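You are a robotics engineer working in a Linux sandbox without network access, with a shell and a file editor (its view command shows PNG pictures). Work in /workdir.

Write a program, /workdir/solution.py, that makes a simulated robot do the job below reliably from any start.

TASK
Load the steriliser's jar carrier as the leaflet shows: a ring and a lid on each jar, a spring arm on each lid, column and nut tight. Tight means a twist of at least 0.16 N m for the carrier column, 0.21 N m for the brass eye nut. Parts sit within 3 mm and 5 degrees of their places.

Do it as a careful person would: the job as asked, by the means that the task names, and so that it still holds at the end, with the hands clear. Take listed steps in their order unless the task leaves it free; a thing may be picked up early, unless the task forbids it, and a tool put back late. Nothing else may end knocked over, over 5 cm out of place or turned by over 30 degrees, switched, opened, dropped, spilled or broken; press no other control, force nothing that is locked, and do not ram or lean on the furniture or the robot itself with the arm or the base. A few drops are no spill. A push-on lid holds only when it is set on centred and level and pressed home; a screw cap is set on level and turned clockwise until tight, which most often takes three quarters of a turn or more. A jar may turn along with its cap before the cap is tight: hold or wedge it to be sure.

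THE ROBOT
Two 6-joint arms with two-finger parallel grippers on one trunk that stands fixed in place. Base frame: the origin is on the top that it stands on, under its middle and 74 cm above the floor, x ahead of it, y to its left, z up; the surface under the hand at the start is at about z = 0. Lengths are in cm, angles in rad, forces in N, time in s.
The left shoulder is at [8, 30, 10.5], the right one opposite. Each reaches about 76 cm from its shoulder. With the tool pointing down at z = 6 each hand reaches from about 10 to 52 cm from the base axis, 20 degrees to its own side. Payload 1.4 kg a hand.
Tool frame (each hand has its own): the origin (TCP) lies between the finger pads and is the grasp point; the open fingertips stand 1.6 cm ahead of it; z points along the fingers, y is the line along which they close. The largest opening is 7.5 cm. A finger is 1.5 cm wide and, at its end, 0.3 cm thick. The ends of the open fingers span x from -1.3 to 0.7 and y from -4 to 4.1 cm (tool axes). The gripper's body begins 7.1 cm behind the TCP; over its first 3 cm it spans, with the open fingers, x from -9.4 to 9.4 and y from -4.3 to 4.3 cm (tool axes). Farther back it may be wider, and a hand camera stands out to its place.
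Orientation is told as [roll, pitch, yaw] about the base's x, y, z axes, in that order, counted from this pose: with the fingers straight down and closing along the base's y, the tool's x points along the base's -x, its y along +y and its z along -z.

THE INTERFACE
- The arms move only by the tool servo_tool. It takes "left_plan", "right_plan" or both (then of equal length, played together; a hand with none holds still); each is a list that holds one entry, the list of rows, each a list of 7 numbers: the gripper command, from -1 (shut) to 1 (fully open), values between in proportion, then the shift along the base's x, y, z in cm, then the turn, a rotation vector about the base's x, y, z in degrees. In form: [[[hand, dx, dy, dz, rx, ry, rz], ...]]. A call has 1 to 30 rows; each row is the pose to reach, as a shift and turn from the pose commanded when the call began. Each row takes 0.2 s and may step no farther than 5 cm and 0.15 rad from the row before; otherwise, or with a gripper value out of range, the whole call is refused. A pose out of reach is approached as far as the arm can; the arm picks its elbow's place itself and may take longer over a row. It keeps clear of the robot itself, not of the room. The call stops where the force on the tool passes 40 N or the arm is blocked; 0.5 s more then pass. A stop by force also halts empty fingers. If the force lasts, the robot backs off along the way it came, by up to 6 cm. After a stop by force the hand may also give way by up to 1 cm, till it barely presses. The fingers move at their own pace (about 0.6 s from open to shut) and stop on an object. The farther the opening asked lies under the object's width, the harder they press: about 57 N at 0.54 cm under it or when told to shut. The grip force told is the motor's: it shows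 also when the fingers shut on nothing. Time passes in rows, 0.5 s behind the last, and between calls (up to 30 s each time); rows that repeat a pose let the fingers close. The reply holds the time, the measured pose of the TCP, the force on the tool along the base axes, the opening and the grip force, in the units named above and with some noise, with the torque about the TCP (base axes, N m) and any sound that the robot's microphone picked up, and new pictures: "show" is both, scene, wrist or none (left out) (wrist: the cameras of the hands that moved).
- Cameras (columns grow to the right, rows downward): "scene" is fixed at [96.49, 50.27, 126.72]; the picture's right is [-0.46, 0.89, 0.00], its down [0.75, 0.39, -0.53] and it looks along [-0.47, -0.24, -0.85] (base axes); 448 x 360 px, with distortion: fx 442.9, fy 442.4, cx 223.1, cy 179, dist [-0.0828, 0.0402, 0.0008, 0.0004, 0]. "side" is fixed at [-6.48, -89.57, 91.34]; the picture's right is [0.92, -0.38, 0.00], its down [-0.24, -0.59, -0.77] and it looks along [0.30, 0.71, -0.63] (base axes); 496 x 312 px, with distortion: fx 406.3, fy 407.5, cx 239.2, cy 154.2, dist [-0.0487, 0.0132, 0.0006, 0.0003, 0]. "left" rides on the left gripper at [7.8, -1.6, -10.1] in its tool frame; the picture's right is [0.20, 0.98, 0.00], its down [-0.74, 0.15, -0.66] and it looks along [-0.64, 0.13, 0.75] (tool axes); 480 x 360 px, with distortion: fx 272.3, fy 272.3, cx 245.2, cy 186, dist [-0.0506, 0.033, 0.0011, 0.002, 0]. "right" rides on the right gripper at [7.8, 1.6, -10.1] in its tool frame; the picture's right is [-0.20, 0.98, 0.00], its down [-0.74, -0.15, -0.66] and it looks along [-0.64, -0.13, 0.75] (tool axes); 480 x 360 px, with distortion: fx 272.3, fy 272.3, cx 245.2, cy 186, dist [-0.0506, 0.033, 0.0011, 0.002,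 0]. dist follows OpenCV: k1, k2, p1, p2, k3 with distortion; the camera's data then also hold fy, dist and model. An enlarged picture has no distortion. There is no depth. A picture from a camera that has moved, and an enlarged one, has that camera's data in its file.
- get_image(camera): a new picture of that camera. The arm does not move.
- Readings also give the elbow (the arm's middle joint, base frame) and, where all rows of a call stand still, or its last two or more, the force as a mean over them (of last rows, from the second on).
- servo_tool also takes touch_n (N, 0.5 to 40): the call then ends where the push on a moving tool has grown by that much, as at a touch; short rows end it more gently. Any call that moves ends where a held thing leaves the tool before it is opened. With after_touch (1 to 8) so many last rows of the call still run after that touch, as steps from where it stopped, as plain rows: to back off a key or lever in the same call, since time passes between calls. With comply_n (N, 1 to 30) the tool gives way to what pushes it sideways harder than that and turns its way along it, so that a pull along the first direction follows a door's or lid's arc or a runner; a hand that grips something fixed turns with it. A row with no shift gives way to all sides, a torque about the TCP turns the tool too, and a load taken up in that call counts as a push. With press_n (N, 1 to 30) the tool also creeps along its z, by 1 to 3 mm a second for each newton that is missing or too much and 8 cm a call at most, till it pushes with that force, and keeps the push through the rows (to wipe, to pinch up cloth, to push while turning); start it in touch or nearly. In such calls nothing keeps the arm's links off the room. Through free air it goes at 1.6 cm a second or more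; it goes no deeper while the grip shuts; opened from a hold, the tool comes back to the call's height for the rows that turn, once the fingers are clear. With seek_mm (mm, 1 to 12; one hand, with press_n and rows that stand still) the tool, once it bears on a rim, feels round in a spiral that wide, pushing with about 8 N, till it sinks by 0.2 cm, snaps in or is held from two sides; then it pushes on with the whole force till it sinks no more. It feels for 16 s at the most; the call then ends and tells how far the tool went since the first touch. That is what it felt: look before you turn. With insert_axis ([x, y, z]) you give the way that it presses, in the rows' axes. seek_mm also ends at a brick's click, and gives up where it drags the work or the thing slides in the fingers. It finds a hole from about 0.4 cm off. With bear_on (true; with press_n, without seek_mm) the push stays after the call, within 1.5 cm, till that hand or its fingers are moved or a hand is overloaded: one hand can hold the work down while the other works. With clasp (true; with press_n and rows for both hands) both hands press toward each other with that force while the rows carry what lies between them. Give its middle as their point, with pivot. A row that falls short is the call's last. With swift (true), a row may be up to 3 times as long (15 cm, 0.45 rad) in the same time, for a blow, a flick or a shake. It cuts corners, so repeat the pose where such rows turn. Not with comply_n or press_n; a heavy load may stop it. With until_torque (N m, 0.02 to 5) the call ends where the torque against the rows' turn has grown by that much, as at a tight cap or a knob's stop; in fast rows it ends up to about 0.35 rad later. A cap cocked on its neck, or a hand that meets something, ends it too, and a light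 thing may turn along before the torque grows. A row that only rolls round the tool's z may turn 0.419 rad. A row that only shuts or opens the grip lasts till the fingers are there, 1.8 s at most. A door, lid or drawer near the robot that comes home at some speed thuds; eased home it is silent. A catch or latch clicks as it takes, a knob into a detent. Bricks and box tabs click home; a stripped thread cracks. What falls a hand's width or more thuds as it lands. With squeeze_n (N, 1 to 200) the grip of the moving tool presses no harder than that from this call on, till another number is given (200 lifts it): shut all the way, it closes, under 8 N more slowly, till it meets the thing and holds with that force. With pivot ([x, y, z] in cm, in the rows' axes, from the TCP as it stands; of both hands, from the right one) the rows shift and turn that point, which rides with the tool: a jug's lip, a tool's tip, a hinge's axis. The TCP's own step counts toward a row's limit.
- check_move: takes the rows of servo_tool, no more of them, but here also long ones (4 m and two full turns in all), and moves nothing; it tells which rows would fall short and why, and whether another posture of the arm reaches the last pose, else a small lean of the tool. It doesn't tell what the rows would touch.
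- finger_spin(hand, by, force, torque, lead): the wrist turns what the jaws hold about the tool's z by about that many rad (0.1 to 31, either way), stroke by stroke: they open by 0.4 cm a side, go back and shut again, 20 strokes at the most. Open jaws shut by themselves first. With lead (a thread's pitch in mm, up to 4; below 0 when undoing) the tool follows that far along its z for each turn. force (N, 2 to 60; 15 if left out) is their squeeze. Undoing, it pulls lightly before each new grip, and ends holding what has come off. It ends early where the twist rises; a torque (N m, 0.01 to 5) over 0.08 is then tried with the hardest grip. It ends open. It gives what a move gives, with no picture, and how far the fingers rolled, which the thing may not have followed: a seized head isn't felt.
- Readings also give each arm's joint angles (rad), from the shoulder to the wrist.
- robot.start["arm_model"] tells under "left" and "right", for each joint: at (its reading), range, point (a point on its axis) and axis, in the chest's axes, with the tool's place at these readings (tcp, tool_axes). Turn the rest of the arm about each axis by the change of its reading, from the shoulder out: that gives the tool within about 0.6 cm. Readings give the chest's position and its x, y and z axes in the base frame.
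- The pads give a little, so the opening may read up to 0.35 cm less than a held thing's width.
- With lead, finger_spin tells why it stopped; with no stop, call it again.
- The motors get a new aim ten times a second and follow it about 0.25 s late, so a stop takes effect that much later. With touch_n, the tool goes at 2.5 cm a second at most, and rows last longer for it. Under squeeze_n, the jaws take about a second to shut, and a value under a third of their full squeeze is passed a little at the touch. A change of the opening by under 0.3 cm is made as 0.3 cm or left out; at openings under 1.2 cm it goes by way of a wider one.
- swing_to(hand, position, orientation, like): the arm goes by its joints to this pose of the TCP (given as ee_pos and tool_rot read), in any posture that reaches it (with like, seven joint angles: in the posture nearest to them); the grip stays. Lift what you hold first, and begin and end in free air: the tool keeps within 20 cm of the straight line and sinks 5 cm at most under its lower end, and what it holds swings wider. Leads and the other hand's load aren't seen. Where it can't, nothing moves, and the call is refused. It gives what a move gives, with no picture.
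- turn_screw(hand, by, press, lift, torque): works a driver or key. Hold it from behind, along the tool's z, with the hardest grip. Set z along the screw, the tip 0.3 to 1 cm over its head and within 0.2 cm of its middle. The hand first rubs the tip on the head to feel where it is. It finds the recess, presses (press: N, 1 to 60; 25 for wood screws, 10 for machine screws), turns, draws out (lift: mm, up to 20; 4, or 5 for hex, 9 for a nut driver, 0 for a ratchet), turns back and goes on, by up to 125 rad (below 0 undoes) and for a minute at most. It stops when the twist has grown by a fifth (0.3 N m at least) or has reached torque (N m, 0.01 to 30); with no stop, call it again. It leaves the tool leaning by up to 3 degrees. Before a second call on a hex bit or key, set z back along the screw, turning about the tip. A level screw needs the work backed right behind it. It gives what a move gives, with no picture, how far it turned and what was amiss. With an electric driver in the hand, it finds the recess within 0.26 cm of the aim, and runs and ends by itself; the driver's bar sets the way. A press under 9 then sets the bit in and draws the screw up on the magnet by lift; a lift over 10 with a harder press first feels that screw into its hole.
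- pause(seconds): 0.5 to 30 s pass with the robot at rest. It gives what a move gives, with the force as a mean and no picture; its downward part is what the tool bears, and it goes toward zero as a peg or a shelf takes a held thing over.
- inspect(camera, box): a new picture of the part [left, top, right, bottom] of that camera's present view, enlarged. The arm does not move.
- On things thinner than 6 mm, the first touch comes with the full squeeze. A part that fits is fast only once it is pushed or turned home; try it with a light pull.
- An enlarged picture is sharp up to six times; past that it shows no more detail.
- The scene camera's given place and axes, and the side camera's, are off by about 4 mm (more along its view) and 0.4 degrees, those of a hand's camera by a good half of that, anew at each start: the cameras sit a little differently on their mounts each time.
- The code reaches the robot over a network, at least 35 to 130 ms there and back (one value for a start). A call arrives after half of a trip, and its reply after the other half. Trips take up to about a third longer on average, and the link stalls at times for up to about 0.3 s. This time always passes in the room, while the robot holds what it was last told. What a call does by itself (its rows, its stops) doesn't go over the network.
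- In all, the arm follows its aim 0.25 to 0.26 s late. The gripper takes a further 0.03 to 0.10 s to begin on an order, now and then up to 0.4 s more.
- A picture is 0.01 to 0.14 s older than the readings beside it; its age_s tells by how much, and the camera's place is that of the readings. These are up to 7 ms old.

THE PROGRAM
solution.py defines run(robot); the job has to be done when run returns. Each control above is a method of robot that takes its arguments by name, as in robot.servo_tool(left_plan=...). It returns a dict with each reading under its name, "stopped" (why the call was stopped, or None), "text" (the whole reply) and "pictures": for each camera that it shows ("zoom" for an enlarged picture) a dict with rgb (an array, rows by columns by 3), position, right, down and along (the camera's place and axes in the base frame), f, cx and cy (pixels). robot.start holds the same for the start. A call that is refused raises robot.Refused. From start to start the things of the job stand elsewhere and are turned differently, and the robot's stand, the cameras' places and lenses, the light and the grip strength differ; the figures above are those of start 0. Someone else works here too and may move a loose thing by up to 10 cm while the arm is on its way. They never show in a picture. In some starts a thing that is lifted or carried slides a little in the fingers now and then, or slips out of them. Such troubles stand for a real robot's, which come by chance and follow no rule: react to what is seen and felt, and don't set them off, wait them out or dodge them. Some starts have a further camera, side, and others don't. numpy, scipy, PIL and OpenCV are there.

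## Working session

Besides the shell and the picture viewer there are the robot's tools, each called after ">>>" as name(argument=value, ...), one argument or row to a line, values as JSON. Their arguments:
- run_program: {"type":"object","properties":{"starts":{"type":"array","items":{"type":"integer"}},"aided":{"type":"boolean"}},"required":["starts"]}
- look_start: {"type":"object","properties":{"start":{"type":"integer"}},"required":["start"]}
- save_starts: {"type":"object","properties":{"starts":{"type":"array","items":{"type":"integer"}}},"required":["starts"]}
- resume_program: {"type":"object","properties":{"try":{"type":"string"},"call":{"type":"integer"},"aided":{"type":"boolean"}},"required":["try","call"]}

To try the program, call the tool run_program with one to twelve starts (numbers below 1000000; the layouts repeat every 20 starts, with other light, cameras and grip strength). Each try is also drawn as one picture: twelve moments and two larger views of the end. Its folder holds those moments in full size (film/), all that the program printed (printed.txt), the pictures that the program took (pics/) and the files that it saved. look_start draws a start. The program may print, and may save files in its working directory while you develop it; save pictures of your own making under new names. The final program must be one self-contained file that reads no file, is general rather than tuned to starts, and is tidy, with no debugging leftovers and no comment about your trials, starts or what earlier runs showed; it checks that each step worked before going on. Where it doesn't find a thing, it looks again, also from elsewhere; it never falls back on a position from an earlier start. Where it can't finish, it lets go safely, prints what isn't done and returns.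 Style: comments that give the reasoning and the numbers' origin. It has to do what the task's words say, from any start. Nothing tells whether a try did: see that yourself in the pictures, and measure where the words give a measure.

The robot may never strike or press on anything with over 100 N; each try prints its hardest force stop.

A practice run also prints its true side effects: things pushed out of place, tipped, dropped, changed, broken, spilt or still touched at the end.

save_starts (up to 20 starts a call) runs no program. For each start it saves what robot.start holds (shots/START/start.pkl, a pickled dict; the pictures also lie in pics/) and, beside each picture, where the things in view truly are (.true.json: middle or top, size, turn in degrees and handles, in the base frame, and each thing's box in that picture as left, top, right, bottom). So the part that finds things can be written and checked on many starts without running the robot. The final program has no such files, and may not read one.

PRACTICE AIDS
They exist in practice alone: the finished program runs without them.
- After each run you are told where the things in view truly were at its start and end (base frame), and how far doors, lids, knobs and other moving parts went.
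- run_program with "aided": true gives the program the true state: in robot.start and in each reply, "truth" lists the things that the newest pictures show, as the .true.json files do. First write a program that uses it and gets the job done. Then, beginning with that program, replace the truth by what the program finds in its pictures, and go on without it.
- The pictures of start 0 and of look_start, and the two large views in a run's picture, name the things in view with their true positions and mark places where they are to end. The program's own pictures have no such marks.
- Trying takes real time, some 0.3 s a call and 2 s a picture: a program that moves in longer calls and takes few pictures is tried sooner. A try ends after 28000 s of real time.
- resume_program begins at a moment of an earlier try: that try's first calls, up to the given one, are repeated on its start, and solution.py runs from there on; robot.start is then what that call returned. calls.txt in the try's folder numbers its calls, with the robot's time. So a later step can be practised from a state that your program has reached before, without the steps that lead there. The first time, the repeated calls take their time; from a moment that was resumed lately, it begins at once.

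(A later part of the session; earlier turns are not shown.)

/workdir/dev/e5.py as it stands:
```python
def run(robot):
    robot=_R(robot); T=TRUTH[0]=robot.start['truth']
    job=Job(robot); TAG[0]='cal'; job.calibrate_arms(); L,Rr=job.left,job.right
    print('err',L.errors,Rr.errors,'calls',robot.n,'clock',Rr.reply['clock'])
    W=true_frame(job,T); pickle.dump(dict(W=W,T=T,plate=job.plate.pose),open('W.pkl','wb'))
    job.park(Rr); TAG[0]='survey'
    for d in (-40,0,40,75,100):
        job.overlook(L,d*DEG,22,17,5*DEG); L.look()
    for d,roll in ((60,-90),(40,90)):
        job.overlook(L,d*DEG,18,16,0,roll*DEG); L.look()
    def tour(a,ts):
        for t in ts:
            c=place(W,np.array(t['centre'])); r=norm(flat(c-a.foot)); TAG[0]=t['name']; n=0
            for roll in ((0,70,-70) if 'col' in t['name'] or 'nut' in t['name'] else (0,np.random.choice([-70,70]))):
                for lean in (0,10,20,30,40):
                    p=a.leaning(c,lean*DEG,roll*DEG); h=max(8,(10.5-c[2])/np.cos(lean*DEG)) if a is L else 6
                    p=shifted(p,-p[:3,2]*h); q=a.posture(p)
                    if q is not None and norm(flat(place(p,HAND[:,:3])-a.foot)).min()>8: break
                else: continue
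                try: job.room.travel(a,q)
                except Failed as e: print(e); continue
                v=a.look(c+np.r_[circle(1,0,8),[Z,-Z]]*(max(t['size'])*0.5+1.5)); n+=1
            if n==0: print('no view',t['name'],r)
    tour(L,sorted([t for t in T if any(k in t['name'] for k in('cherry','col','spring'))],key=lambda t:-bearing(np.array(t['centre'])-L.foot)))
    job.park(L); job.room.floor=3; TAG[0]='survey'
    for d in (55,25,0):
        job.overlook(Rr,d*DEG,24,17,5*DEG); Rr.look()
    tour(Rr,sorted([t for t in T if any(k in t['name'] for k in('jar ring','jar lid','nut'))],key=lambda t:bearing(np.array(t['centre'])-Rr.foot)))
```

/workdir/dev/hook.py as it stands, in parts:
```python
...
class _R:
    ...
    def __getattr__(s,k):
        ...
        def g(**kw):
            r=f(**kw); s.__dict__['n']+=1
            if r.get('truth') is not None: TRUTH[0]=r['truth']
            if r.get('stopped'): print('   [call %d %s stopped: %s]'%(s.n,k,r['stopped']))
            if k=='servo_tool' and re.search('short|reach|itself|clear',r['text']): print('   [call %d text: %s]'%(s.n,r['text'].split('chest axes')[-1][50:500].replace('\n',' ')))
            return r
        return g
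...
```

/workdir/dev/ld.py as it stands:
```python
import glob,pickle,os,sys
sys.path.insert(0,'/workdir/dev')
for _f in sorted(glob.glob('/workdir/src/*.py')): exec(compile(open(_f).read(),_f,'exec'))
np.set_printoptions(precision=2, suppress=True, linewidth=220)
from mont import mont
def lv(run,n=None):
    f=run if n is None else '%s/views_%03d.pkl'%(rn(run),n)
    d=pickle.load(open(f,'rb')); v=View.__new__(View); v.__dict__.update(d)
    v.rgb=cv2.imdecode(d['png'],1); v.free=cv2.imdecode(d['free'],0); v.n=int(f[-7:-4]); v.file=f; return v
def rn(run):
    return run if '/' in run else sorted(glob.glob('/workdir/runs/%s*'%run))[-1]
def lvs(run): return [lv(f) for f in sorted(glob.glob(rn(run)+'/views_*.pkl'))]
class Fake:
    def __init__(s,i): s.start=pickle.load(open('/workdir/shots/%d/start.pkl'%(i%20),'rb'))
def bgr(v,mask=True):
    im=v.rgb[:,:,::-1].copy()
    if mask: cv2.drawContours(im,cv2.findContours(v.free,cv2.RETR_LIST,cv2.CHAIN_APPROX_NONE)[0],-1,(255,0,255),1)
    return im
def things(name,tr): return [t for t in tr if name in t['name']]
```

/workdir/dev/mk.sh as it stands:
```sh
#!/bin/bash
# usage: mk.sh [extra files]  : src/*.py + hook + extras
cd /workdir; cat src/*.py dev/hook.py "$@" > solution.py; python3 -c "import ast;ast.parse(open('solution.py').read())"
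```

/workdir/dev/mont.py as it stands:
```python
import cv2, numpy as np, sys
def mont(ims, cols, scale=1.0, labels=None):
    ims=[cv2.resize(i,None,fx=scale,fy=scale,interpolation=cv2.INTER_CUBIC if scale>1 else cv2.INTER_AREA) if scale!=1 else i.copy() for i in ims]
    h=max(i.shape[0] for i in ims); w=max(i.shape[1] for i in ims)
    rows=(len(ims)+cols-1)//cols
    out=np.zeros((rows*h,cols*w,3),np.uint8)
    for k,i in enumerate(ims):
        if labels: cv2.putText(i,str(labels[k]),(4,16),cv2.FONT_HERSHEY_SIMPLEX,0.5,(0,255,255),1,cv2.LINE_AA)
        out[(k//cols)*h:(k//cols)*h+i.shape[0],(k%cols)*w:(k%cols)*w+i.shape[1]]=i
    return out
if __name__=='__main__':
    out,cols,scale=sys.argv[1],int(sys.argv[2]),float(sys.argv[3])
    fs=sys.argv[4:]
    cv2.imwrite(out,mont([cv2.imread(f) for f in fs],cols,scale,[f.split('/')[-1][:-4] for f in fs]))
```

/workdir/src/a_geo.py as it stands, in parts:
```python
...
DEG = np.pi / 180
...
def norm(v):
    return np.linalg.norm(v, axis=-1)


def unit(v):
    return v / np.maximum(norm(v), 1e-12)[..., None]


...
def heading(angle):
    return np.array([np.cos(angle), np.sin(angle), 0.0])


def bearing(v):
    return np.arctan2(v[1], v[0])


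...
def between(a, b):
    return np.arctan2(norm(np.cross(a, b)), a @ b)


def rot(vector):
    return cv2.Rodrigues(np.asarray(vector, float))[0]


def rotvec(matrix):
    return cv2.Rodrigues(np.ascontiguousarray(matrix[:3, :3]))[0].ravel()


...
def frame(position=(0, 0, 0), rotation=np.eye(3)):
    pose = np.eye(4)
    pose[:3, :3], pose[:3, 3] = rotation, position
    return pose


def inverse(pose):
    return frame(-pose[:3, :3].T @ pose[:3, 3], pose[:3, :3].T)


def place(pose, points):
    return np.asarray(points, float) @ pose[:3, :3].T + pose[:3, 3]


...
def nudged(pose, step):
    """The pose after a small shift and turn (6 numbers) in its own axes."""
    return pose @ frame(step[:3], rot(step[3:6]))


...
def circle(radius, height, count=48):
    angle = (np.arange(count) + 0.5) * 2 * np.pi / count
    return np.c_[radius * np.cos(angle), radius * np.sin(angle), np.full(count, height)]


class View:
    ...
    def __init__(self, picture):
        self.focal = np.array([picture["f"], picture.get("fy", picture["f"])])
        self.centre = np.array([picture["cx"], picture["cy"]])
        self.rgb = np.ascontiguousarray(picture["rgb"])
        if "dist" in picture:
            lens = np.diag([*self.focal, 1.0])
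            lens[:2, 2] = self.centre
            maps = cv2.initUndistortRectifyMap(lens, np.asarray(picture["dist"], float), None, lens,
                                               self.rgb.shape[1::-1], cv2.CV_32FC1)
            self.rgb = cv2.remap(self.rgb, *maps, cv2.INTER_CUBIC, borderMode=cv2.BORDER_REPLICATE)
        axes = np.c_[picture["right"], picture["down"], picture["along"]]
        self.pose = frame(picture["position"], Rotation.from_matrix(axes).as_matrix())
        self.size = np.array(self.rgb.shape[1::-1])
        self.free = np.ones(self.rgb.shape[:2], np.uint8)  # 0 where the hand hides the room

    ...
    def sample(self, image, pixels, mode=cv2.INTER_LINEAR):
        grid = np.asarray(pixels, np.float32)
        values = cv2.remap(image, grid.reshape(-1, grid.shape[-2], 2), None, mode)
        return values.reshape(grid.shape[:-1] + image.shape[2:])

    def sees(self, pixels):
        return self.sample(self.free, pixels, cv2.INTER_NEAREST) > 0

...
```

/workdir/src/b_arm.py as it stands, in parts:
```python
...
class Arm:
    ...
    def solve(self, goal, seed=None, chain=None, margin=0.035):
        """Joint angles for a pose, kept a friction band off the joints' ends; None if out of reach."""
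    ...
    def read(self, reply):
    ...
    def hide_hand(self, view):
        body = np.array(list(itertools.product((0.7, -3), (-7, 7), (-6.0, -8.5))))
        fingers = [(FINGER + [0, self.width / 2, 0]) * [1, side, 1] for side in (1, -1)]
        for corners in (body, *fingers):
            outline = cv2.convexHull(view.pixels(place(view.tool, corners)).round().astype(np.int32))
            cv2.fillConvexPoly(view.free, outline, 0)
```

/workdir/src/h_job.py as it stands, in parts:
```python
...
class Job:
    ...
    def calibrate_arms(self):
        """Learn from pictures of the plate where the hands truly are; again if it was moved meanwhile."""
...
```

View /workdir/v/m.png

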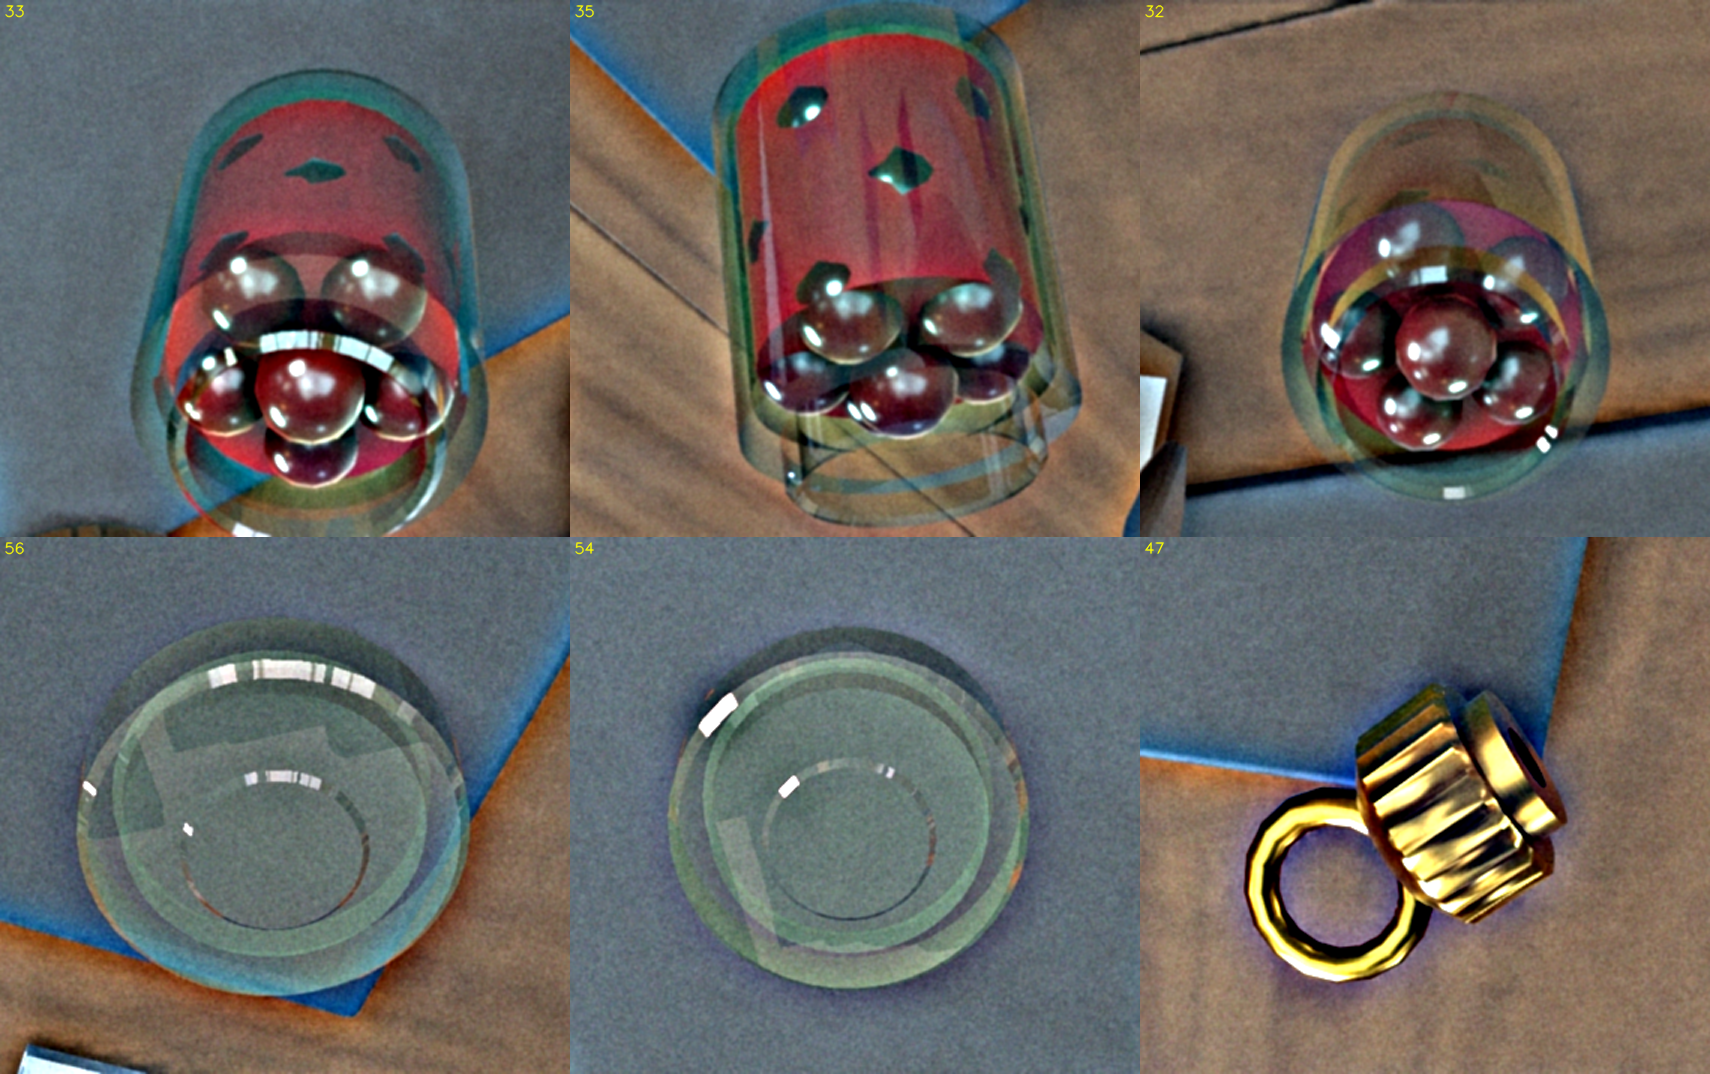

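```bash
cd /workdir && python3 - <<'EOF'
s=open('/workdir/src/b_arm.py').read()
s=s.replace("itertools.product((0.7, -3), (-7, 7), (-6.0, -8.5))","itertools.product((0.7, -3), (-7, 7), (-6.5, -8.5))")
open('/workdir/src/b_arm.py','w').write(s)
s=open('/workdir/dev/e5.py').read()
s=s.replace("job.calibrate_arms();","\n    try: job.calibrate_arms()\n    except Failed as e: print(e)\n   ")
open('/workdir/dev/e5.py','w').write(s)
EOF
dev/mk.sh dev/e5.py
```

```text
(no output)
```

>>> run_program(
  starts=[5,22,16,29],
  aided=true,
)

```text
start 5: the program crashed; ended at 110 s after 50 calls; force stops 0; side effects: none; picture: runs/009_start5/film.png
truly, at the start (base frame, cm): round carrier base middle [27.5, 29.6, 1.0], turned -89.0 degrees; small cherry jar middle [1.1, 64.2, 3.5], turned -106.0 degrees; rubber jar ring middle [21.7, 12.7, 1.8], turned -91.0 degrees; glass jar lid middle [28.7, 1.3, 1.5], turned -180.0 degrees; small cherry jar middle [12.6, 62.6, 3.5], turned 12.0 degrees; rubber jar ring middle [21.5, 3.2, 1.8], turned -91.0 degrees; glass jar lid middle [34.2, -10.4, 1.5], turned 144.0 degrees; small cherry jar middle [30.8, 70.5, 4.3], turned -90.0 degrees; rubber jar ring middle [21.4, -6.3, 1.8], turned -91.0 degrees; glass jar lid middle [39.7, 12.4, 1.5], turned -91.0 degrees; small cherry jar middle [39.8, 70.5, 4.3], turned -90.0 degrees; rubber jar ring middle [30.7, 12.5, 1.8], turned -91.0 degrees; glass jar lid middle [45.3, -3.9, 1.2], turned 73.0 degrees; four-armed lid spring middle [33.6, 46.5, 1.5], turned 75.0 degrees; carrier column middle [12.8, 49.5, 1.4], turned 91.0 degrees; brass eye nut middle [38.2, -3.6, 2.2], turned 24.0 degrees
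truly, at the end (base frame, cm): round carrier base middle [27.5, 29.6, 1.0], turned -89.0 degrees; small cherry jar middle [1.1, 64.2, 3.5], turned -106.0 degrees; rubber jar ring middle [21.7, 12.7, 1.8], turned -91.0 degrees; glass jar lid middle [28.7, 1.3, 1.5], turned -180.0 degrees; small cherry jar middle [12.6, 62.6, 3.5], turned 12.0 degrees; rubber jar ring middle [21.5, 3.2, 1.8], turned -91.0 degrees; glass jar lid middle [34.2, -10.4, 1.5], turned 144.0 degrees; small cherry jar middle [30.8, 70.5, 4.3], turned -90.0 degrees; rubber jar ring middle [21.4, -6.3, 1.8], turned -91.0 degrees; glass jar lid middle [39.7, 12.4, 1.5], turned -91.0 degrees; small cherry jar middle [39.8, 70.5, 4.3], turned -90.0 degrees; rubber jar ring middle [30.7, 12.5, 1.8], turned -91.0 degrees; glass jar lid middle [45.3, -3.9, 1.2], turned 73.0 degrees; four-armed lid spring middle [33.6, 46.5, 1.5], turned 75.0 degrees; carrier column middle [12.8, 49.5, 1.4], turned 91.0 degrees; brass eye nut middle [38.2, -3.6, 2.2], turned 24.0 degrees
left arm calibrated on 12 views, misfit 0.31 mm
   [call 36 text: 0]]]
   [call 37 text: 0]]]
   [call 38 text: 0]]]
the right arm was held up on its way
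err [-0.   -0.   -0.02 -0.04 -0.04 -0.03  0.04 -0.04  0.01 -0.02  0.01 -0.41] [0. 0. 0. 0. 0. 0. 0. 0. 0. 0. 0. 0.] calls 38 clock 79.6
Traceback (most recent call last):
  File "solution.py", line 783, in run
    job.overlook(L,d*DEG,18,16,0,roll*DEG); L.look()
    ~~~~~~~~~~~~^^^^^^^^^^^^^^^^^^^^^^^^^^
  File "solution.py", line 665, in overlook
    self.go(arm, arm.leaning(arm.foot + reach * heading(direction) + Z * height, lean, roll))
    ~~~~~~~^^^^^^^^^^^^^^^^^^^^^^^^^^^^^^^^^^^^^^^^^^^^^^^^^^^^^^^^^^^^^^^^^^^^^^^^^^^^^^^^^^
  File "solution.py", line 661, in go
    raise Failed(f"the {arm.side} arm cannot reach {pose[:3, 3].round()}")
<run_path>.Failed: the left arm cannot reach [15. 46. 16.]

start 22: the program ran to its end; ended at 333 s after 136 calls; force stops 0; side effects: none; picture: runs/009_start22/film.png
truly, at the start (base frame, cm): round carrier base middle [36.0, 18.6, 1.0], turned -170.0 degrees; small cherry jar middle [27.8, 58.0, 4.3], turned -85.0 degrees; rubber jar ring middle [26.8, -1.0, 1.8], turned -90.0 degrees; glass jar lid middle [35.8, -10.5, 1.5], turned -90.0 degrees; small cherry jar middle [25.9, 42.5, 4.3], turned 98.0 degrees; rubber jar ring middle [26.8, -10.5, 1.8], turned -90.0 degrees; glass jar lid middle [36.8, -26.3, 1.2], turned 70.0 degrees; small cherry jar middle [34.9, 59.7, 4.3], turned -85.0 degrees; rubber jar ring middle [26.8, -20.0, 1.8], turned -90.0 degrees; glass jar lid middle [44.8, -1.0, 1.5], turned -90.0 degrees; small cherry jar middle [50.0, 62.5, 4.0], turned 126.0 degrees; rubber jar ring middle [35.8, -1.0, 1.8], turned -90.0 degrees; glass jar lid middle [44.8, -10.5, 1.5], turned -90.0 degrees; four-armed lid spring middle [42.5, 40.3, 1.5], turned 88.0 degrees; carrier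 column middle [24.4, 38.0, 2.3], turned 86.0 degrees; brass eye nut middle [61.3, -7.9, 1.4], turned -106.0 degrees
truly, at the end (base frame, cm): round carrier base middle [36.0, 18.6, 1.0], turned -170.0 degrees; small cherry jar middle [27.8, 58.0, 4.3], turned -85.0 degrees; rubber jar ring middle [26.8, -1.0, 1.8], turned -90.0 degrees; glass jar lid middle [35.8, -10.5, 1.5], turned -90.0 degrees; small cherry jar middle [25.9, 42.5, 4.3], turned 98.0 degrees; rubber jar ring middle [26.8, -10.5, 1.8], turned -90.0 degrees; glass jar lid middle [36.8, -26.3, 1.2], turned 70.0 degrees; small cherry jar middle [34.9, 59.7, 4.3], turned -85.0 degrees; rubber jar ring middle [26.8, -20.0, 1.8], turned -90.0 degrees; glass jar lid middle [44.8, -1.0, 1.5], turned -90.0 degrees; small cherry jar middle [50.0, 62.5, 4.0], turned 126.0 degrees; rubber jar ring middle [35.8, -1.0, 1.8], turned -90.0 degrees; glass jar lid middle [44.8, -10.5, 1.5], turned -90.0 degrees; four-armed lid spring middle [42.5, 40.3, 1.5], turned 88.0 degrees; carrier column middle [24.4, 38.0, 2.3], turned 86.0 degrees; brass eye nut middle [61.3, -7.9, 1.4], turned -106.0 degrees
left arm calibrated on 12 views, misfit 0.40 mm
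right arm calibrated on 8 views, misfit 0.44 mm
err [ 0.    0.   -0.01  0.02  0.01  0.01 -0.   -0.1   0.19  0.01 -0.   -0.46] [-0.    0.01  0.01 -0.02  0.02 -0.09  0.06  0.52  0.   -0.78  0.36  0.02] calls 44 clock 115.0

start 16: the program ran to its end; ended at 327 s after 133 calls; force stops 0; side effects: none; picture: runs/009_start16/film.png
truly, at the start (base frame, cm): round carrier base middle [31.1, 23.6, 1.0], turned -100.0 degrees; small cherry jar middle [20.2, 63.5, 3.9], turned 22.0 degrees; rubber jar ring middle [26.9, 5.3, 1.8], turned -91.0 degrees; glass jar lid middle [35.7, -4.4, 1.5], turned -91.0 degrees; small cherry jar middle [21.7, 42.8, 4.1], turned -20.0 degrees; rubber jar ring middle [26.7, -4.2, 1.8], turned -91.0 degrees; glass jar lid middle [39.5, -12.3, 1.5], turned 174.0 degrees; small cherry jar middle [32.4, 67.0, 4.3], turned 90.0 degrees; rubber jar ring middle [26.6, -13.7, 1.8], turned -91.0 degrees; glass jar lid middle [44.9, 4.9, 1.5], turned -91.0 degrees; small cherry jar middle [48.5, 66.8, 4.3], turned -51.0 degrees; rubber jar ring middle [35.9, 5.1, 1.8], turned -91.0 degrees; glass jar lid middle [48.6, -7.2, 1.5], turned 134.0 degrees; four-armed lid spring middle [38.0, 52.1, 1.5], turned 93.0 degrees; carrier column middle [15.9, 52.9, 1.4], turned -40.0 degrees; brass eye nut middle [54.9, -17.9, 1.1], turned -130.0 degrees
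truly, at the end (base frame, cm): round carrier base middle [31.1, 23.6, 1.0], turned -100.0 degrees; small cherry jar middle [10.7, 64.0, 3.5], turned 20.0 degrees; rubber jar ring middle [26.9, 5.3, 1.8], turned -91.0 degrees; glass jar lid middle [35.7, -4.4, 1.5], turned -91.0 degrees; small cherry jar middle [21.7, 42.8, 4.1], turned -20.0 degrees; rubber jar ring middle [26.7, -4.2, 1.8], turned -91.0 degrees; glass jar lid middle [39.5, -12.3, 1.5], turned 174.0 degrees; small cherry jar middle [32.4, 67.0, 4.3], turned 90.0 degrees; rubber jar ring middle [26.6, -13.7, 1.8], turned -91.0 degrees; glass jar lid middle [44.9, 4.9, 1.5], turned -91.0 degrees; small cherry jar middle [48.5, 66.8, 4.3], turned -51.0 degrees; rubber jar ring middle [35.9, 5.1, 1.8], turned -91.0 degrees; glass jar lid middle [48.6, -7.2, 1.5], turned 134.0 degrees; four-armed lid spring middle [38.0, 52.1, 1.5], turned 93.0 degrees; carrier column middle [15.9, 52.9, 1.4], turned -40.0 degrees; brass eye nut middle [54.9, -17.9, 1.1], turned -130.0 degrees
left arm calibrated on 12 views, misfit 0.52 mm
right arm calibrated on 8 views, misfit 0.43 mm
err [-0.   -0.01 -0.01  0.04 -0.   -0.05 -0.05 -0.2   0.14  0.01  0.   -0.75] [-0.02  0.01 -0.    0.   -0.01 -0.02  0.05  0.49  0.03 -1.52  0.33 -0.28] calls 44 clock 113.1

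start 29: the program crashed; ended at 146 s after 57 calls; force stops 0; side effects: none; picture: runs/009_start29/film.png
truly, at the start (base frame, cm): round carrier base middle [28.1, 14.2, 1.0], turned 167.0 degrees; small cherry jar middle [24.9, 55.8, 4.3], turned 4.0 degrees; rubber jar ring middle [27.9, -6.0, 1.8], turned -91.0 degrees; glass jar lid middle [36.6, -15.7, 1.5], turned -91.0 degrees; small cherry jar middle [17.3, 33.1, 3.5], turned 140.0 degrees; rubber jar ring middle [27.6, -15.5, 1.8], turned -91.0 degrees; glass jar lid middle [38.9, -23.6, 1.5], turned 13.0 degrees; small cherry jar middle [35.8, 55.5, 4.3], turned -90.0 degrees; rubber jar ring middle [27.4, -25.0, 1.8], turned -91.0 degrees; glass jar lid middle [45.9, -6.4, 1.5], turned -91.0 degrees; small cherry jar middle [44.8, 55.5, 4.3], turned -90.0 degrees; rubber jar ring middle [36.9, -6.2, 1.8], turned -91.0 degrees; glass jar lid middle [44.2, -15.4, 1.5], turned 99.0 degrees; four-armed lid spring middle [40.3, 40.0, 2.5], turned -45.0 degrees; carrier column middle [25.2, 40.7, 2.0], turned 109.0 degrees; brass eye nut middle [45.3, -33.6, 1.4], turned 98.0 degrees
truly, at the end (base frame, cm): round carrier base middle [28.1, 14.2, 1.0], turned 167.0 degrees; small cherry jar middle [24.9, 55.8, 4.3], turned 4.0 degrees; rubber jar ring middle [27.9, -6.0, 1.8], turned -91.0 degrees; glass jar lid middle [36.6, -15.7, 1.5], turned -91.0 degrees; small cherry jar middle [17.3, 33.1, 3.5], turned 140.0 degrees; rubber jar ring middle [27.6, -15.5, 1.8], turned -91.0 degrees; glass jar lid middle [38.9, -23.6, 1.5], turned 13.0 degrees; small cherry jar middle [35.8, 55.5, 4.3], turned -90.0 degrees; rubber jar ring middle [27.4, -25.0, 1.8], turned -91.0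 degrees; glass jar lid middle [45.9, -6.4, 1.5], turned -91.0 degrees; small cherry jar middle [44.8, 55.5, 4.3], turned -90.0 degrees; rubber jar ring middle [36.9, -6.2, 1.8], turned -91.0 degrees; glass jar lid middle [44.2, -15.4, 1.5], turned 99.0 degrees; four-armed lid spring middle [40.3, 40.0, 2.5], turned -45.0 degrees; carrier column middle [25.2, 40.7, 2.0], turned 109.0 degrees; brass eye nut middle [45.3, -33.6, 1.4], turned 98.0 degrees
left arm calibrated on 12 views, misfit 0.35 mm
right arm calibrated on 8 views, misfit 0.38 mm
err [-0.   -0.   -0.01 -0.04 -0.02  0.02  0.02 -0.25  0.1  -0.01  0.01 -0.44] [-0.01  0.01  0.01 -0.02  0.04 -0.02  0.02  0.39 -0.03 -0.24  0.24  0.11] calls 45 clock 118.1
Traceback (most recent call last):
  File "solution.py", line 783, in run
    job.overlook(L,d*DEG,18,16,0,roll*DEG); L.look()
    ~~~~~~~~~~~~^^^^^^^^^^^^^^^^^^^^^^^^^^
  File "solution.py", line 665, in overlook
    self.go(arm, arm.leaning(arm.foot + reach * heading(direction) + Z * height, lean, roll))
    ~~~~~~~^^^^^^^^^^^^^^^^^^^^^^^^^^^^^^^^^^^^^^^^^^^^^^^^^^^^^^^^^^^^^^^^^^^^^^^^^^^^^^^^^^
  File "solution.py", line 661, in go
    raise Failed(f"the {arm.side} arm cannot reach {pose[:3, 3].round()}")
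<run_path>.Failed: the left arm cannot reach [15. 46. 16.]
```

```bash
cd /workdir && python3 - <<'EOF'
s=open('/workdir/dev/hook.py').read()
s=s.replace("r['text'].split('chest axes')[-1][50:500].replace('\\n',' ')","' '.join(l for l in r['text'].split('\\n') if not re.match('(left_|right_|clock|chest|truth)',l))[:400]")
s+='''
def save(job,tag=''):
    arms=(job.left,job.right); r=job.robot; keep=[(a.robot,a.reply) for a in arms]
    job.robot=None
    for a in arms: a.robot=None; a.reply={k:v for k,v in a.reply.items() if k!='pictures'}
    import io
    class P(pickle.Pickler):
        def persistent_id(s,o): return o.__name__ if isinstance(o,type) and globals().get(o.__name__) is o and o.__module__==Job.__module__ else None
    f=open('state_%04d.pkl'%r.n,'wb'); P(f).dump((job,r.start,r.n,TRUTH[0])); f.close(); print('saved',r.n,tag)
    job.robot=r
    for a,(x,y) in zip(arms,keep): a.robot,a.reply=x,y
def load(robot,path):
    class U(pickle.Unpickler):
        def persistent_load(s,n): return globals()[n]
    job,start,n,TRUTH[0]=U(open(path,'rb')).load()
    robot.__dict__['start']=start; robot.__dict__['n']=n; job.robot=job.left.robot=job.right.robot=robot
    return job
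'''
open('/workdir/dev/hook.py','w').write(s)
EOF
cat > dev/e6.py <<'EOF'
def run(robot):
    print(os.getcwd(), os.path.exists('/workdir/shots/5/start.pkl'), list(robot.start.keys()))
    print(robot.start['text'][-900:])
EOF
dev/mk.sh dev/e6.py
```

```text
(no output)
```

>>> resume_program(
  try="009_start5",
  call=36,
)

```text
start 5: the program ran to its end; ended at 78 s after 0 calls; force stops 0; side effects: none; picture: runs/010_start5/film.png
truly, at the start (base frame, cm): round carrier base middle [27.5, 29.6, 1.0], turned -89.0 degrees; small cherry jar middle [1.1, 64.2, 3.5], turned -106.0 degrees; rubber jar ring middle [21.7, 12.7, 1.8], turned -91.0 degrees; glass jar lid middle [28.7, 1.3, 1.5], turned -180.0 degrees; small cherry jar middle [12.6, 62.6, 3.5], turned 12.0 degrees; rubber jar ring middle [21.5, 3.2, 1.8], turned -91.0 degrees; glass jar lid middle [34.2, -10.4, 1.5], turned 144.0 degrees; small cherry jar middle [30.8, 70.5, 4.3], turned -90.0 degrees; rubber jar ring middle [21.4, -6.3, 1.8], turned -91.0 degrees; glass jar lid middle [39.7, 12.4, 1.5], turned -91.0 degrees; small cherry jar middle [39.8, 70.5, 4.3], turned -90.0 degrees; rubber jar ring middle [30.7, 12.5, 1.8], turned -91.0 degrees; glass jar lid middle [45.3, -3.9, 1.2], turned 73.0 degrees; four-armed lid spring middle [33.6, 46.5, 1.5], turned 75.0 degrees; carrier column middle [12.8, 49.5, 1.4], turned 91.0 degrees; brass eye nut middle [38.2, -3.6, 2.2], turned 24.0 degrees
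truly, at the end (base frame, cm): round carrier base middle [27.5, 29.6, 1.0], turned -89.0 degrees; small cherry jar middle [1.1, 64.2, 3.5], turned -106.0 degrees; rubber jar ring middle [21.7, 12.7, 1.8], turned -91.0 degrees; glass jar lid middle [28.7, 1.3, 1.5], turned -180.0 degrees; small cherry jar middle [12.6, 62.6, 3.5], turned 12.0 degrees; rubber jar ring middle [21.5, 3.2, 1.8], turned -91.0 degrees; glass jar lid middle [34.2, -10.4, 1.5], turned 144.0 degrees; small cherry jar middle [30.8, 70.5, 4.3], turned -90.0 degrees; rubber jar ring middle [21.4, -6.3, 1.8], turned -91.0 degrees; glass jar lid middle [39.7, 12.4, 1.5], turned -91.0 degrees; small cherry jar middle [39.8, 70.5, 4.3], turned -90.0 degrees; rubber jar ring middle [30.7, 12.5, 1.8], turned -91.0 degrees; glass jar lid middle [45.3, -3.9, 1.2], turned 73.0 degrees; four-armed lid spring middle [33.6, 46.5, 1.5], turned 75.0 degrees; carrier column middle [12.8, 49.5, 1.4], turned 91.0 degrees; brass eye nut middle [38.2, -3.6, 2.2], turned 24.0 degrees
/workdir/runs/010_start5 True ['stopped', 'text', 'clock', 'left_ee_pos', 'left_tool_rot', 'left_wrist_force', 'left_ft_torque', 'left_width', 'left_finger_force', 'left_joint angles', 'left_elbow', 'right_ee_pos', 'right_tool_rot', 'right_wrist_force', 'right_ft_torque', 'right_width', 'right_finger_force', 'right_joint angles', 'right_elbow', 'right hand out of reach, approached as far as the arm can', "right joints allow a turn about the tool's z of", 'chest position', 'chest axes', 'pictures', 'arm_model']
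clock: 77.8
left_ee_pos: [15.06, 50.7, 19.76]
left_tool_rot: [0.037, -0.197, 1.166]
left_wrist_force: [1.1, -0.7, -0.7]
left_ft_torque: [0.02, -0.02, -0.02]
left_width: 7.49
left_finger_force: 0.0
left_joint angles: [-1.133, -0.147, 0.0, 1.653, 1.438, 1.614, 0.033]
left_elbow: [5.2, 28.3, 36.57]
right_ee_pos: [21.11, 15.47, 17.06]
right_tool_rot: [-0.524, 0.021, 2.082]
right_wrist_force: [1.1, 9.6, 3.8]
right_ft_torque: [-0.12, 0.07, 0.08]
right_width: 7.49
right_finger_force: 0.1
right_joint angles: [1.45, 0.738, 0.0, 0.733, 1.354, 1.998, -0.707]
right_elbow: [8.42, -10.41, 30.0]
right hand out of reach, approached as far as the arm can: row 7 (row 7: the arm would meet the other arm; short by 1.0 cm and 0.035 rad)
right joints allow a turn about the tool's z of: [2.793, -1.396]
chest position: [0.01, -0.0, 10.51]
chest axes: [[1.0, 0.0, 0.0], [0.0, 1.0, 0.0], [0.0, 0.0, 1.0]]
```

```bash
cd /workdir && cat > src/e_parts.py <<'EOF'


# ---------------------------------------------------------------- the parts

def edges(points, tangents, first, second, crease):
    """Samples of a shape's edges: point, tangent, the normals of the two faces, and whether it
    shows anywhere (a crease) or only on the outline."""
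    columns = np.broadcast_arrays(*(np.asarray(a, float) for a in (points, tangents, first, second)))
    table = np.concatenate(columns, -1).reshape(-1, 12)
    return np.c_[table, np.full(len(table), crease)]


def rim(radius, height, first, second, crease=False, count=48):
    """A round edge between two faces, whose normals are given as (outward, upward)."""
    out = circle(1, 0, count)
    return edges(out * radius + Z * height, np.cross(Z, out),
                 out * first[0] + Z * first[1], out * second[0] + Z * second[1], crease)


def wall(radius, low, high, rows, sides=48, crease=False):
    """The upright edges of a prism; with many sides, the outline of a cylinder."""
    out = circle(1, 0, sides)
    heights = np.linspace(low, high, 2 * rows + 1)[1::2, None, None]
    half = rot(Z * np.pi / sides)
    return edges(out * radius + Z * heights, Z, out @ half, out @ half.T, crease)


def bar(start, end, first, second, count, crease=False):
    start, end = np.array(start, float), np.array(end, float)
    return edges(np.linspace(start, end, 2 * count + 1)[1::2], unit(end - start), first, second, crease)


def moved(table, pose):
    vectors = table[:, :12].reshape(-1, 4, 3) @ pose[:3, :3].T
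    vectors[:, 0] += pose[:3, 3]
    return np.c_[vectors.reshape(-1, 12), table[:, 12]]


def repeated(table, times):
    return np.concatenate([moved(table, frame(rotation=rot(Z * 2 * np.pi * i / times))) for i in range(times)])


OUT, IN, UP, UNDER = (1, 0), (-1, 0), (0, 1), (0, -1)


class Part:
    """A thing on the table. Its pose has the origin in the middle of its foot and z along its axis.

    The outer sizes are the data sheet's; the others were measured in enlarged pictures."""
    radius = height = 0.0

    def __init__(self, pose):
        self.pose = pose

    @property
    def middle(self):
        return place(self.pose, Z * self.height / 2)

    @property
    def axis(self):
        return self.pose[:3, 2]

    @property
    def hull(self):
        return np.r_[circle(self.radius, 0, 12), circle(self.radius, self.height, 12)]

    def distance(self, points):
        local = place(inverse(self.pose), points)
        beyond = np.stack([norm(local[..., :2]) - self.radius,
                           np.abs(local[..., 2] - self.height / 2) - self.height / 2], -1)
        return norm(np.maximum(beyond, 0)) + np.minimum(beyond.max(-1), 0)


class Plate(Part):
    name, radius, height = "carrier base", 10.0, 2.0


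class Jar(Part):
    name, radius, height = "jar", 2.7, 7.0
    shoulder, neck = 6.1, 2.0
    shape = [rim(2.7, 0, OUT, UNDER), wall(2.7, 0, shoulder, 14), rim(2.7, shoulder, OUT, UP),
             rim(neck, 7.0, OUT, UP, True), rim(2.35, 0.4, OUT, UNDER), wall(2.35, 0.4, 4.5, 10),
             rim(2.35, 4.5, OUT, UP, True)]


class Ring(Part):
    name, radius, height = "ring", 2.8, 0.3
    shape = [rim(2.8, 0, OUT, UNDER), rim(2.8, 0.3, OUT, UP), rim(2.05, 0, IN, UNDER), rim(2.05, 0.3, IN, UP)]


class Lid(Part):
    name, radius, height = "lid", 2.7, 1.3
    shape = [rim(2.7, 0, OUT, UNDER), rim(2.7, 1.0, OUT, UP, True), rim(2.15, 0.8, UP, UP, True),
             rim(1.3, 1.25, OUT, UP, True, 24)]


class Spring(Part):
    name, radius, height = "spring", 7.45, 1.4
    shape = [rim(1.25, 1.4, OUT, UP, True, 32), rim(0.45, 1.4, IN, UP, True, 16),
             repeated(np.r_[bar((1.6, .5, .3), (5.5, .5, .3), Y, Z, 8), bar((1.6, -.5, .3), (5.5, -.5, .3), -Y, Z, 8)], 4),
             repeated(np.r_[bar((1.6, .5, 0), (5.5, .5, 0), Y, -Z, 8), bar((1.6, -.5, 0), (5.5, -.5, 0), -Y, -Z, 8)], 4),
             repeated(moved(rim(1.0, 0.3, OUT, UP, count=16), frame(6.45 * X)), 4),
             repeated(moved(rim(1.0, 0, OUT, UNDER, count=16), frame(6.45 * X)), 4)]


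class Column(Part):
    name, radius, height = "column", 1.45, 10.6
    body = 7.0
    shape = [wall(1.443, 0, body, 14, 6, True),
             repeated(bar((1.25, -0.72, 0), (1.25, 0.72, 0), X, -Z, 5, True), 6),
             repeated(bar((1.25, -0.72, body), (1.25, 0.72, body), X, Z, 5, True), 6),
             wall(0.38, body + 0.8, 10.5, 8), rim(0.35, 10.6, OUT, UP, count=12)]


class Nut(Part):
    name, radius, height = "eye nut", 1.45, 4.4
    shape = [rim(1.0, 0, OUT, UNDER, count=24), rim(1.4, 0.5, OUT, UNDER, count=32), wall(1.42, 0.5, 1.7, 5),
             rim(1.4, 1.7, OUT, UP, count=32),
             moved(np.concatenate([rim(1.0 + 0.22 * np.cos(a), 0.22 * np.sin(a), heading(a - np.pi / 16),
                                       heading(a + np.pi / 16), count=32)
                                   for a in np.arange(16) * np.pi / 8]), frame(3.18 * Z, rot(X * np.pi / 2)))]
EOF
cat > src/f_fit.py <<'EOF'


# ---------------------------------------------------------------- fitting a part's edges to pictures

def showing(table, pose, view):
    """The samples of a shape that show in a view, their pixels, and the outward normals there."""
    table = moved(table, pose)
    sight = view.pose[:3, 3] - table[:, :3]
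    first, second = np.sum(table[:, 6:9] * sight, 1) > 0, np.sum(table[:, 9:12] * sight, 1) > 0
    index = np.nonzero((first != second) | (first & second & (table[:, 12] > 0)))[0]
    table, sight = table[index], sight[index]
    pixels = view.pixels(table[:, :3])
    across = np.cross(table[:, 3:6], sight)
    across *= np.where(np.sum(across * (table[:, 6:9] + table[:, 9:12]), 1) < 0, -1, 1)[:, None]
    normals = unit((across @ view.pose[:3, :3])[:, :2])
    free = view.sees(pixels) if len(index) else []
    return index[free], table[free, :3], pixels[free], normals[free]


def contrast(view, pixels, normals, blur):
    """How sharply the colour changes across these places, from 0 to 1; 0.5 for a step of about 12 %."""
    if blur not in view.slopes:
        level = cv2.GaussianBlur(np.log(view.rgb.astype(np.float32) + 20), (0, 0), blur)
        # Shadows and gloss change the brightness but hardly the hue, which therefore counts double.
        level = 2 * level - 1.4 * level.mean(2, keepdims=True)
        view.slopes[blur] = [cv2.Sobel(level, cv2.CV_32F, *way, scale=blur / 3.2) for way in ((1, 0), (0, 1))]
    right, down = (view.sample(slope, pixels) for slope in view.slopes[blur])
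    across = norm(right * normals[..., :1] + down * normals[..., 1:])
    along = norm(down * normals[..., :1] - right * normals[..., 1:])
    return np.maximum(across - 0.7 * along, 0)


def fit_edges(kind, pose, views, doubt, reaches=(0.6, 0.4, 0.25, 0.15, 0.1, 0.06), anchor=None):
    """Pull a part's pose onto the edges in the views; gives the pose and how well they agree (0 to 1).

    doubt tells how far (cm, rad; the part's own axes, about its middle) it may be from the anchor pose."""
    table, middle = np.concatenate(kind.shape), frame(Z * kind.height / 2)
    anchor = pose if anchor is None else anchor
    for reach in reaches:
        rows, misses, weights, agreement = [], [], [], []
        centred = pose @ middle
        for view in views:
            _, points, pixels, normals = showing(table, pose, view)
            if len(points) < 8:
                continue
            scale = view.focal[0] / norm(centred[:3, 3] - view.pose[:3, 3])  # pixels per cm
            span = max(reach * scale, 2.5)
            offsets = np.linspace(-span, span, 21)
            places = pixels[:, None] + offsets[:, None] * normals[:, None]
            strength = contrast(view, places, normals[:, None], 1.2 if span < 12 else 2.0) * view.sees(places)
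            strength = strength / (strength + 0.12)
            peak = np.zeros_like(strength, bool)
            peak[:, 1:-1] = (strength[:, 1:-1] >= strength[:, :-2]) & (strength[:, 1:-1] > strength[:, 2:])
            rated = strength * peak * np.exp(-(offsets / span) ** 2)
            at = np.clip(rated.argmax(1), 1, 19)
            before, top, after = (strength[np.arange(len(at)), at + i] for i in (-1, 0, 1))
            found = offsets[at] + np.clip((after - before) / np.maximum(4 * top - 2 * before - 2 * after, 1e-6),
                                          -0.5, 0.5) * span / 10
            base = view.pixels(points)
            steps = [centred @ nudged(np.eye(4), step) @ inverse(centred) for step in 1e-4 * np.eye(6)]
            rows.append(np.stack([np.sum((view.pixels(place(step, points)) - base) * normals, 1)
                                  for step in steps], 1) / 1e-4 / scale)
            misses.append(found / scale)
            weights.append((top * (rated.max(1) > 0)) ** 2)
            agreement.append(strength[:, 10])
        if not rows:
            return pose, 0.0
        rows, misses, weights = np.concatenate(rows), np.concatenate(misses), np.concatenate(weights)
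        back = inverse(centred) @ anchor @ middle
        back, firmness = np.r_[back[:3, 3], rotvec(back)], 1 / np.square(doubt)
        step, noise = np.zeros(6), 0.02 + 0.4 * reach
        for tolerance in (reach, 0.6 * reach, 0.35 * reach, 0.25 * reach):
            trust = weights / (1 + ((misses - rows @ step) / tolerance) ** 2) ** 2 / noise ** 2
            step = np.linalg.solve((rows.T * trust) @ rows + np.diag(firmness),
                                   (rows.T * trust) @ misses + firmness * back)
        pose = nudged(centred, step) @ inverse(middle)
    return pose, float(np.mean(np.concatenate(agreement)))
EOF
sed -i 's/        self.free = np.ones(self.rgb.shape\[:2\], np.uint8)  # 0 where the hand hides the room/&\n        self.slopes = {}/' src/a_geo.py
cat >> dev/ld.py <<'EOF'
_lv=lv
def lv(*a):
    v=_lv(*a); v.slopes={}; return v
KINDS={'base':Plate,'cherry':Jar,'jar ring':Ring,'jar lid':Lid,'spring':Spring,'column':Column,'nut':Nut}
def kind_of(name): return [k for n,k in KINDS.items() if n in name][0]
def draw(v,kind,pose,S=2,enh=False,crop=True,col=(0,255,255)):
    im=bgr(v,0)
    if enh:
        f=im.astype(np.float32); b=cv2.GaussianBlur(f,(0,0),15); im=np.clip(128+(cv2.GaussianBlur(f,(0,0),.7)-b)*3+(b-128)*.6,0,255).astype(np.uint8)
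    u=v.pixels(place(pose,kind(pose).hull)); c=(u.min(0)+u.max(0))/2; w=(u.max(0)-u.min(0)).max()*1.15
    N=int(240*S); s=N/w; M=np.array([[s,0,N/2-s*c[0]],[0,s,N/2-s*c[1]]])
    im=cv2.warpAffine(im,M,(N,N),flags=cv2.INTER_CUBIC)
    sh=kind.shape if isinstance(kind.shape,np.ndarray) else np.concatenate(kind.shape)
    for p in showing(sh,pose,v)[2]: cv2.circle(im,tuple((16*(M@np.r_[p,1])).round().astype(int)),int(10*S),col,-1,cv2.LINE_AA,4)
    return im
def groups(run):
    W=pickle.load(open(rn(run)+'/W.pkl','rb')); vs=[v for v in lvs(run) if v.tag not in('cal','survey')]; out=[]
    for t in W['T']:
        c=place(W['W'],np.array(t['centre'])); g=[v for v in vs if v.tag==t['name']]
        g=[v for v in g if min((x for x in W['T'] if x['name']==t['name']),key=lambda x:norm(v.pixels(place(W['W'],np.array(x['centre'])))-v.size/2)) is t]
        if g: out.append((kind_of(t['name']),t,c,g))
    return out
EOF
cat > dev/a10.py <<'EOF'
exec(open('/workdir/dev/ld.py').read())
import time
want=sys.argv[1]; ims=[]; res=[]
for run in ['008_start12','009_start22','009_start16']:
    for kind,t,c,g in groups(run):
        if kind.__name__!=want: continue
        t0=time.time(); C=[]
        if kind in(Column,Nut): Rs=[rot(Z*a)@rot(Y*np.pi/2)@rot(Z*b) for a in np.arange(16)*np.pi/8 for b in ((0,np.pi/6) if kind is Column else (0,.8,1.57,2.4))]
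        elif kind is Spring: Rs=[rot(Z*a) for a in np.arange(12)*np.pi/24]
        else: Rs=[np.eye(3)]+([rot(heading(a)*t['tilt']*DEG) for a in np.arange(6)*np.pi/3] if t['tilt']>2 else [])
        for R in Rs:
            p=frame(c-R[:,2]*kind.height/2,R); C.append(fit_edges(kind,p,g,[1,1,1,.3,.3,.3 if kind in(Column,Nut,Spring) else 1e-3],(.8,.6,.4,.25,.15,.1,.06)))
        p,s=max(C,key=lambda x:x[1]); P=kind(p)
        print(run,g[0].n,'score %.2f'%s,'d',P.middle-c,'tilt %.1f'%(between(P.axis,Z)/DEG),t['tilt'],'az %.0f'%(bearing(P.axis)/DEG),t['yaw'],'y',p[:3,1],'%.1fs'%(time.time()-t0))
        ims+=[draw(v,kind,p,2,kind in(Jar,Lid,Spring)) for v in g]; res.append((p,[v.file for v in g]))
pickle.dump(res,open('dev/fit_%s.pkl'%want,'wb'))
cv2.imwrite('v/m.png',mont(ims[:int(sys.argv[2])],3))
EOF
python3 dev/a10.py Column 6
```

```text
008_start12 39 score 0.51 d [-0.29  0.15 -0.04] tilt 83.3 83 az -30 74.0 y [0.36 0.75 0.56] 0.8s
009_start22 37 score 0.63 d [-0.12  0.03 -0.04] tilt 81.4 81 az -22 86.0 y [ 0.4   0.81 -0.42] 0.8s
009_start16 31 score 0.57 d [-0.16  0.41  0.29] tilt 89.7 90 az 139 -40.0 y [-0.66 -0.75 -0.  ] 0.8s
```

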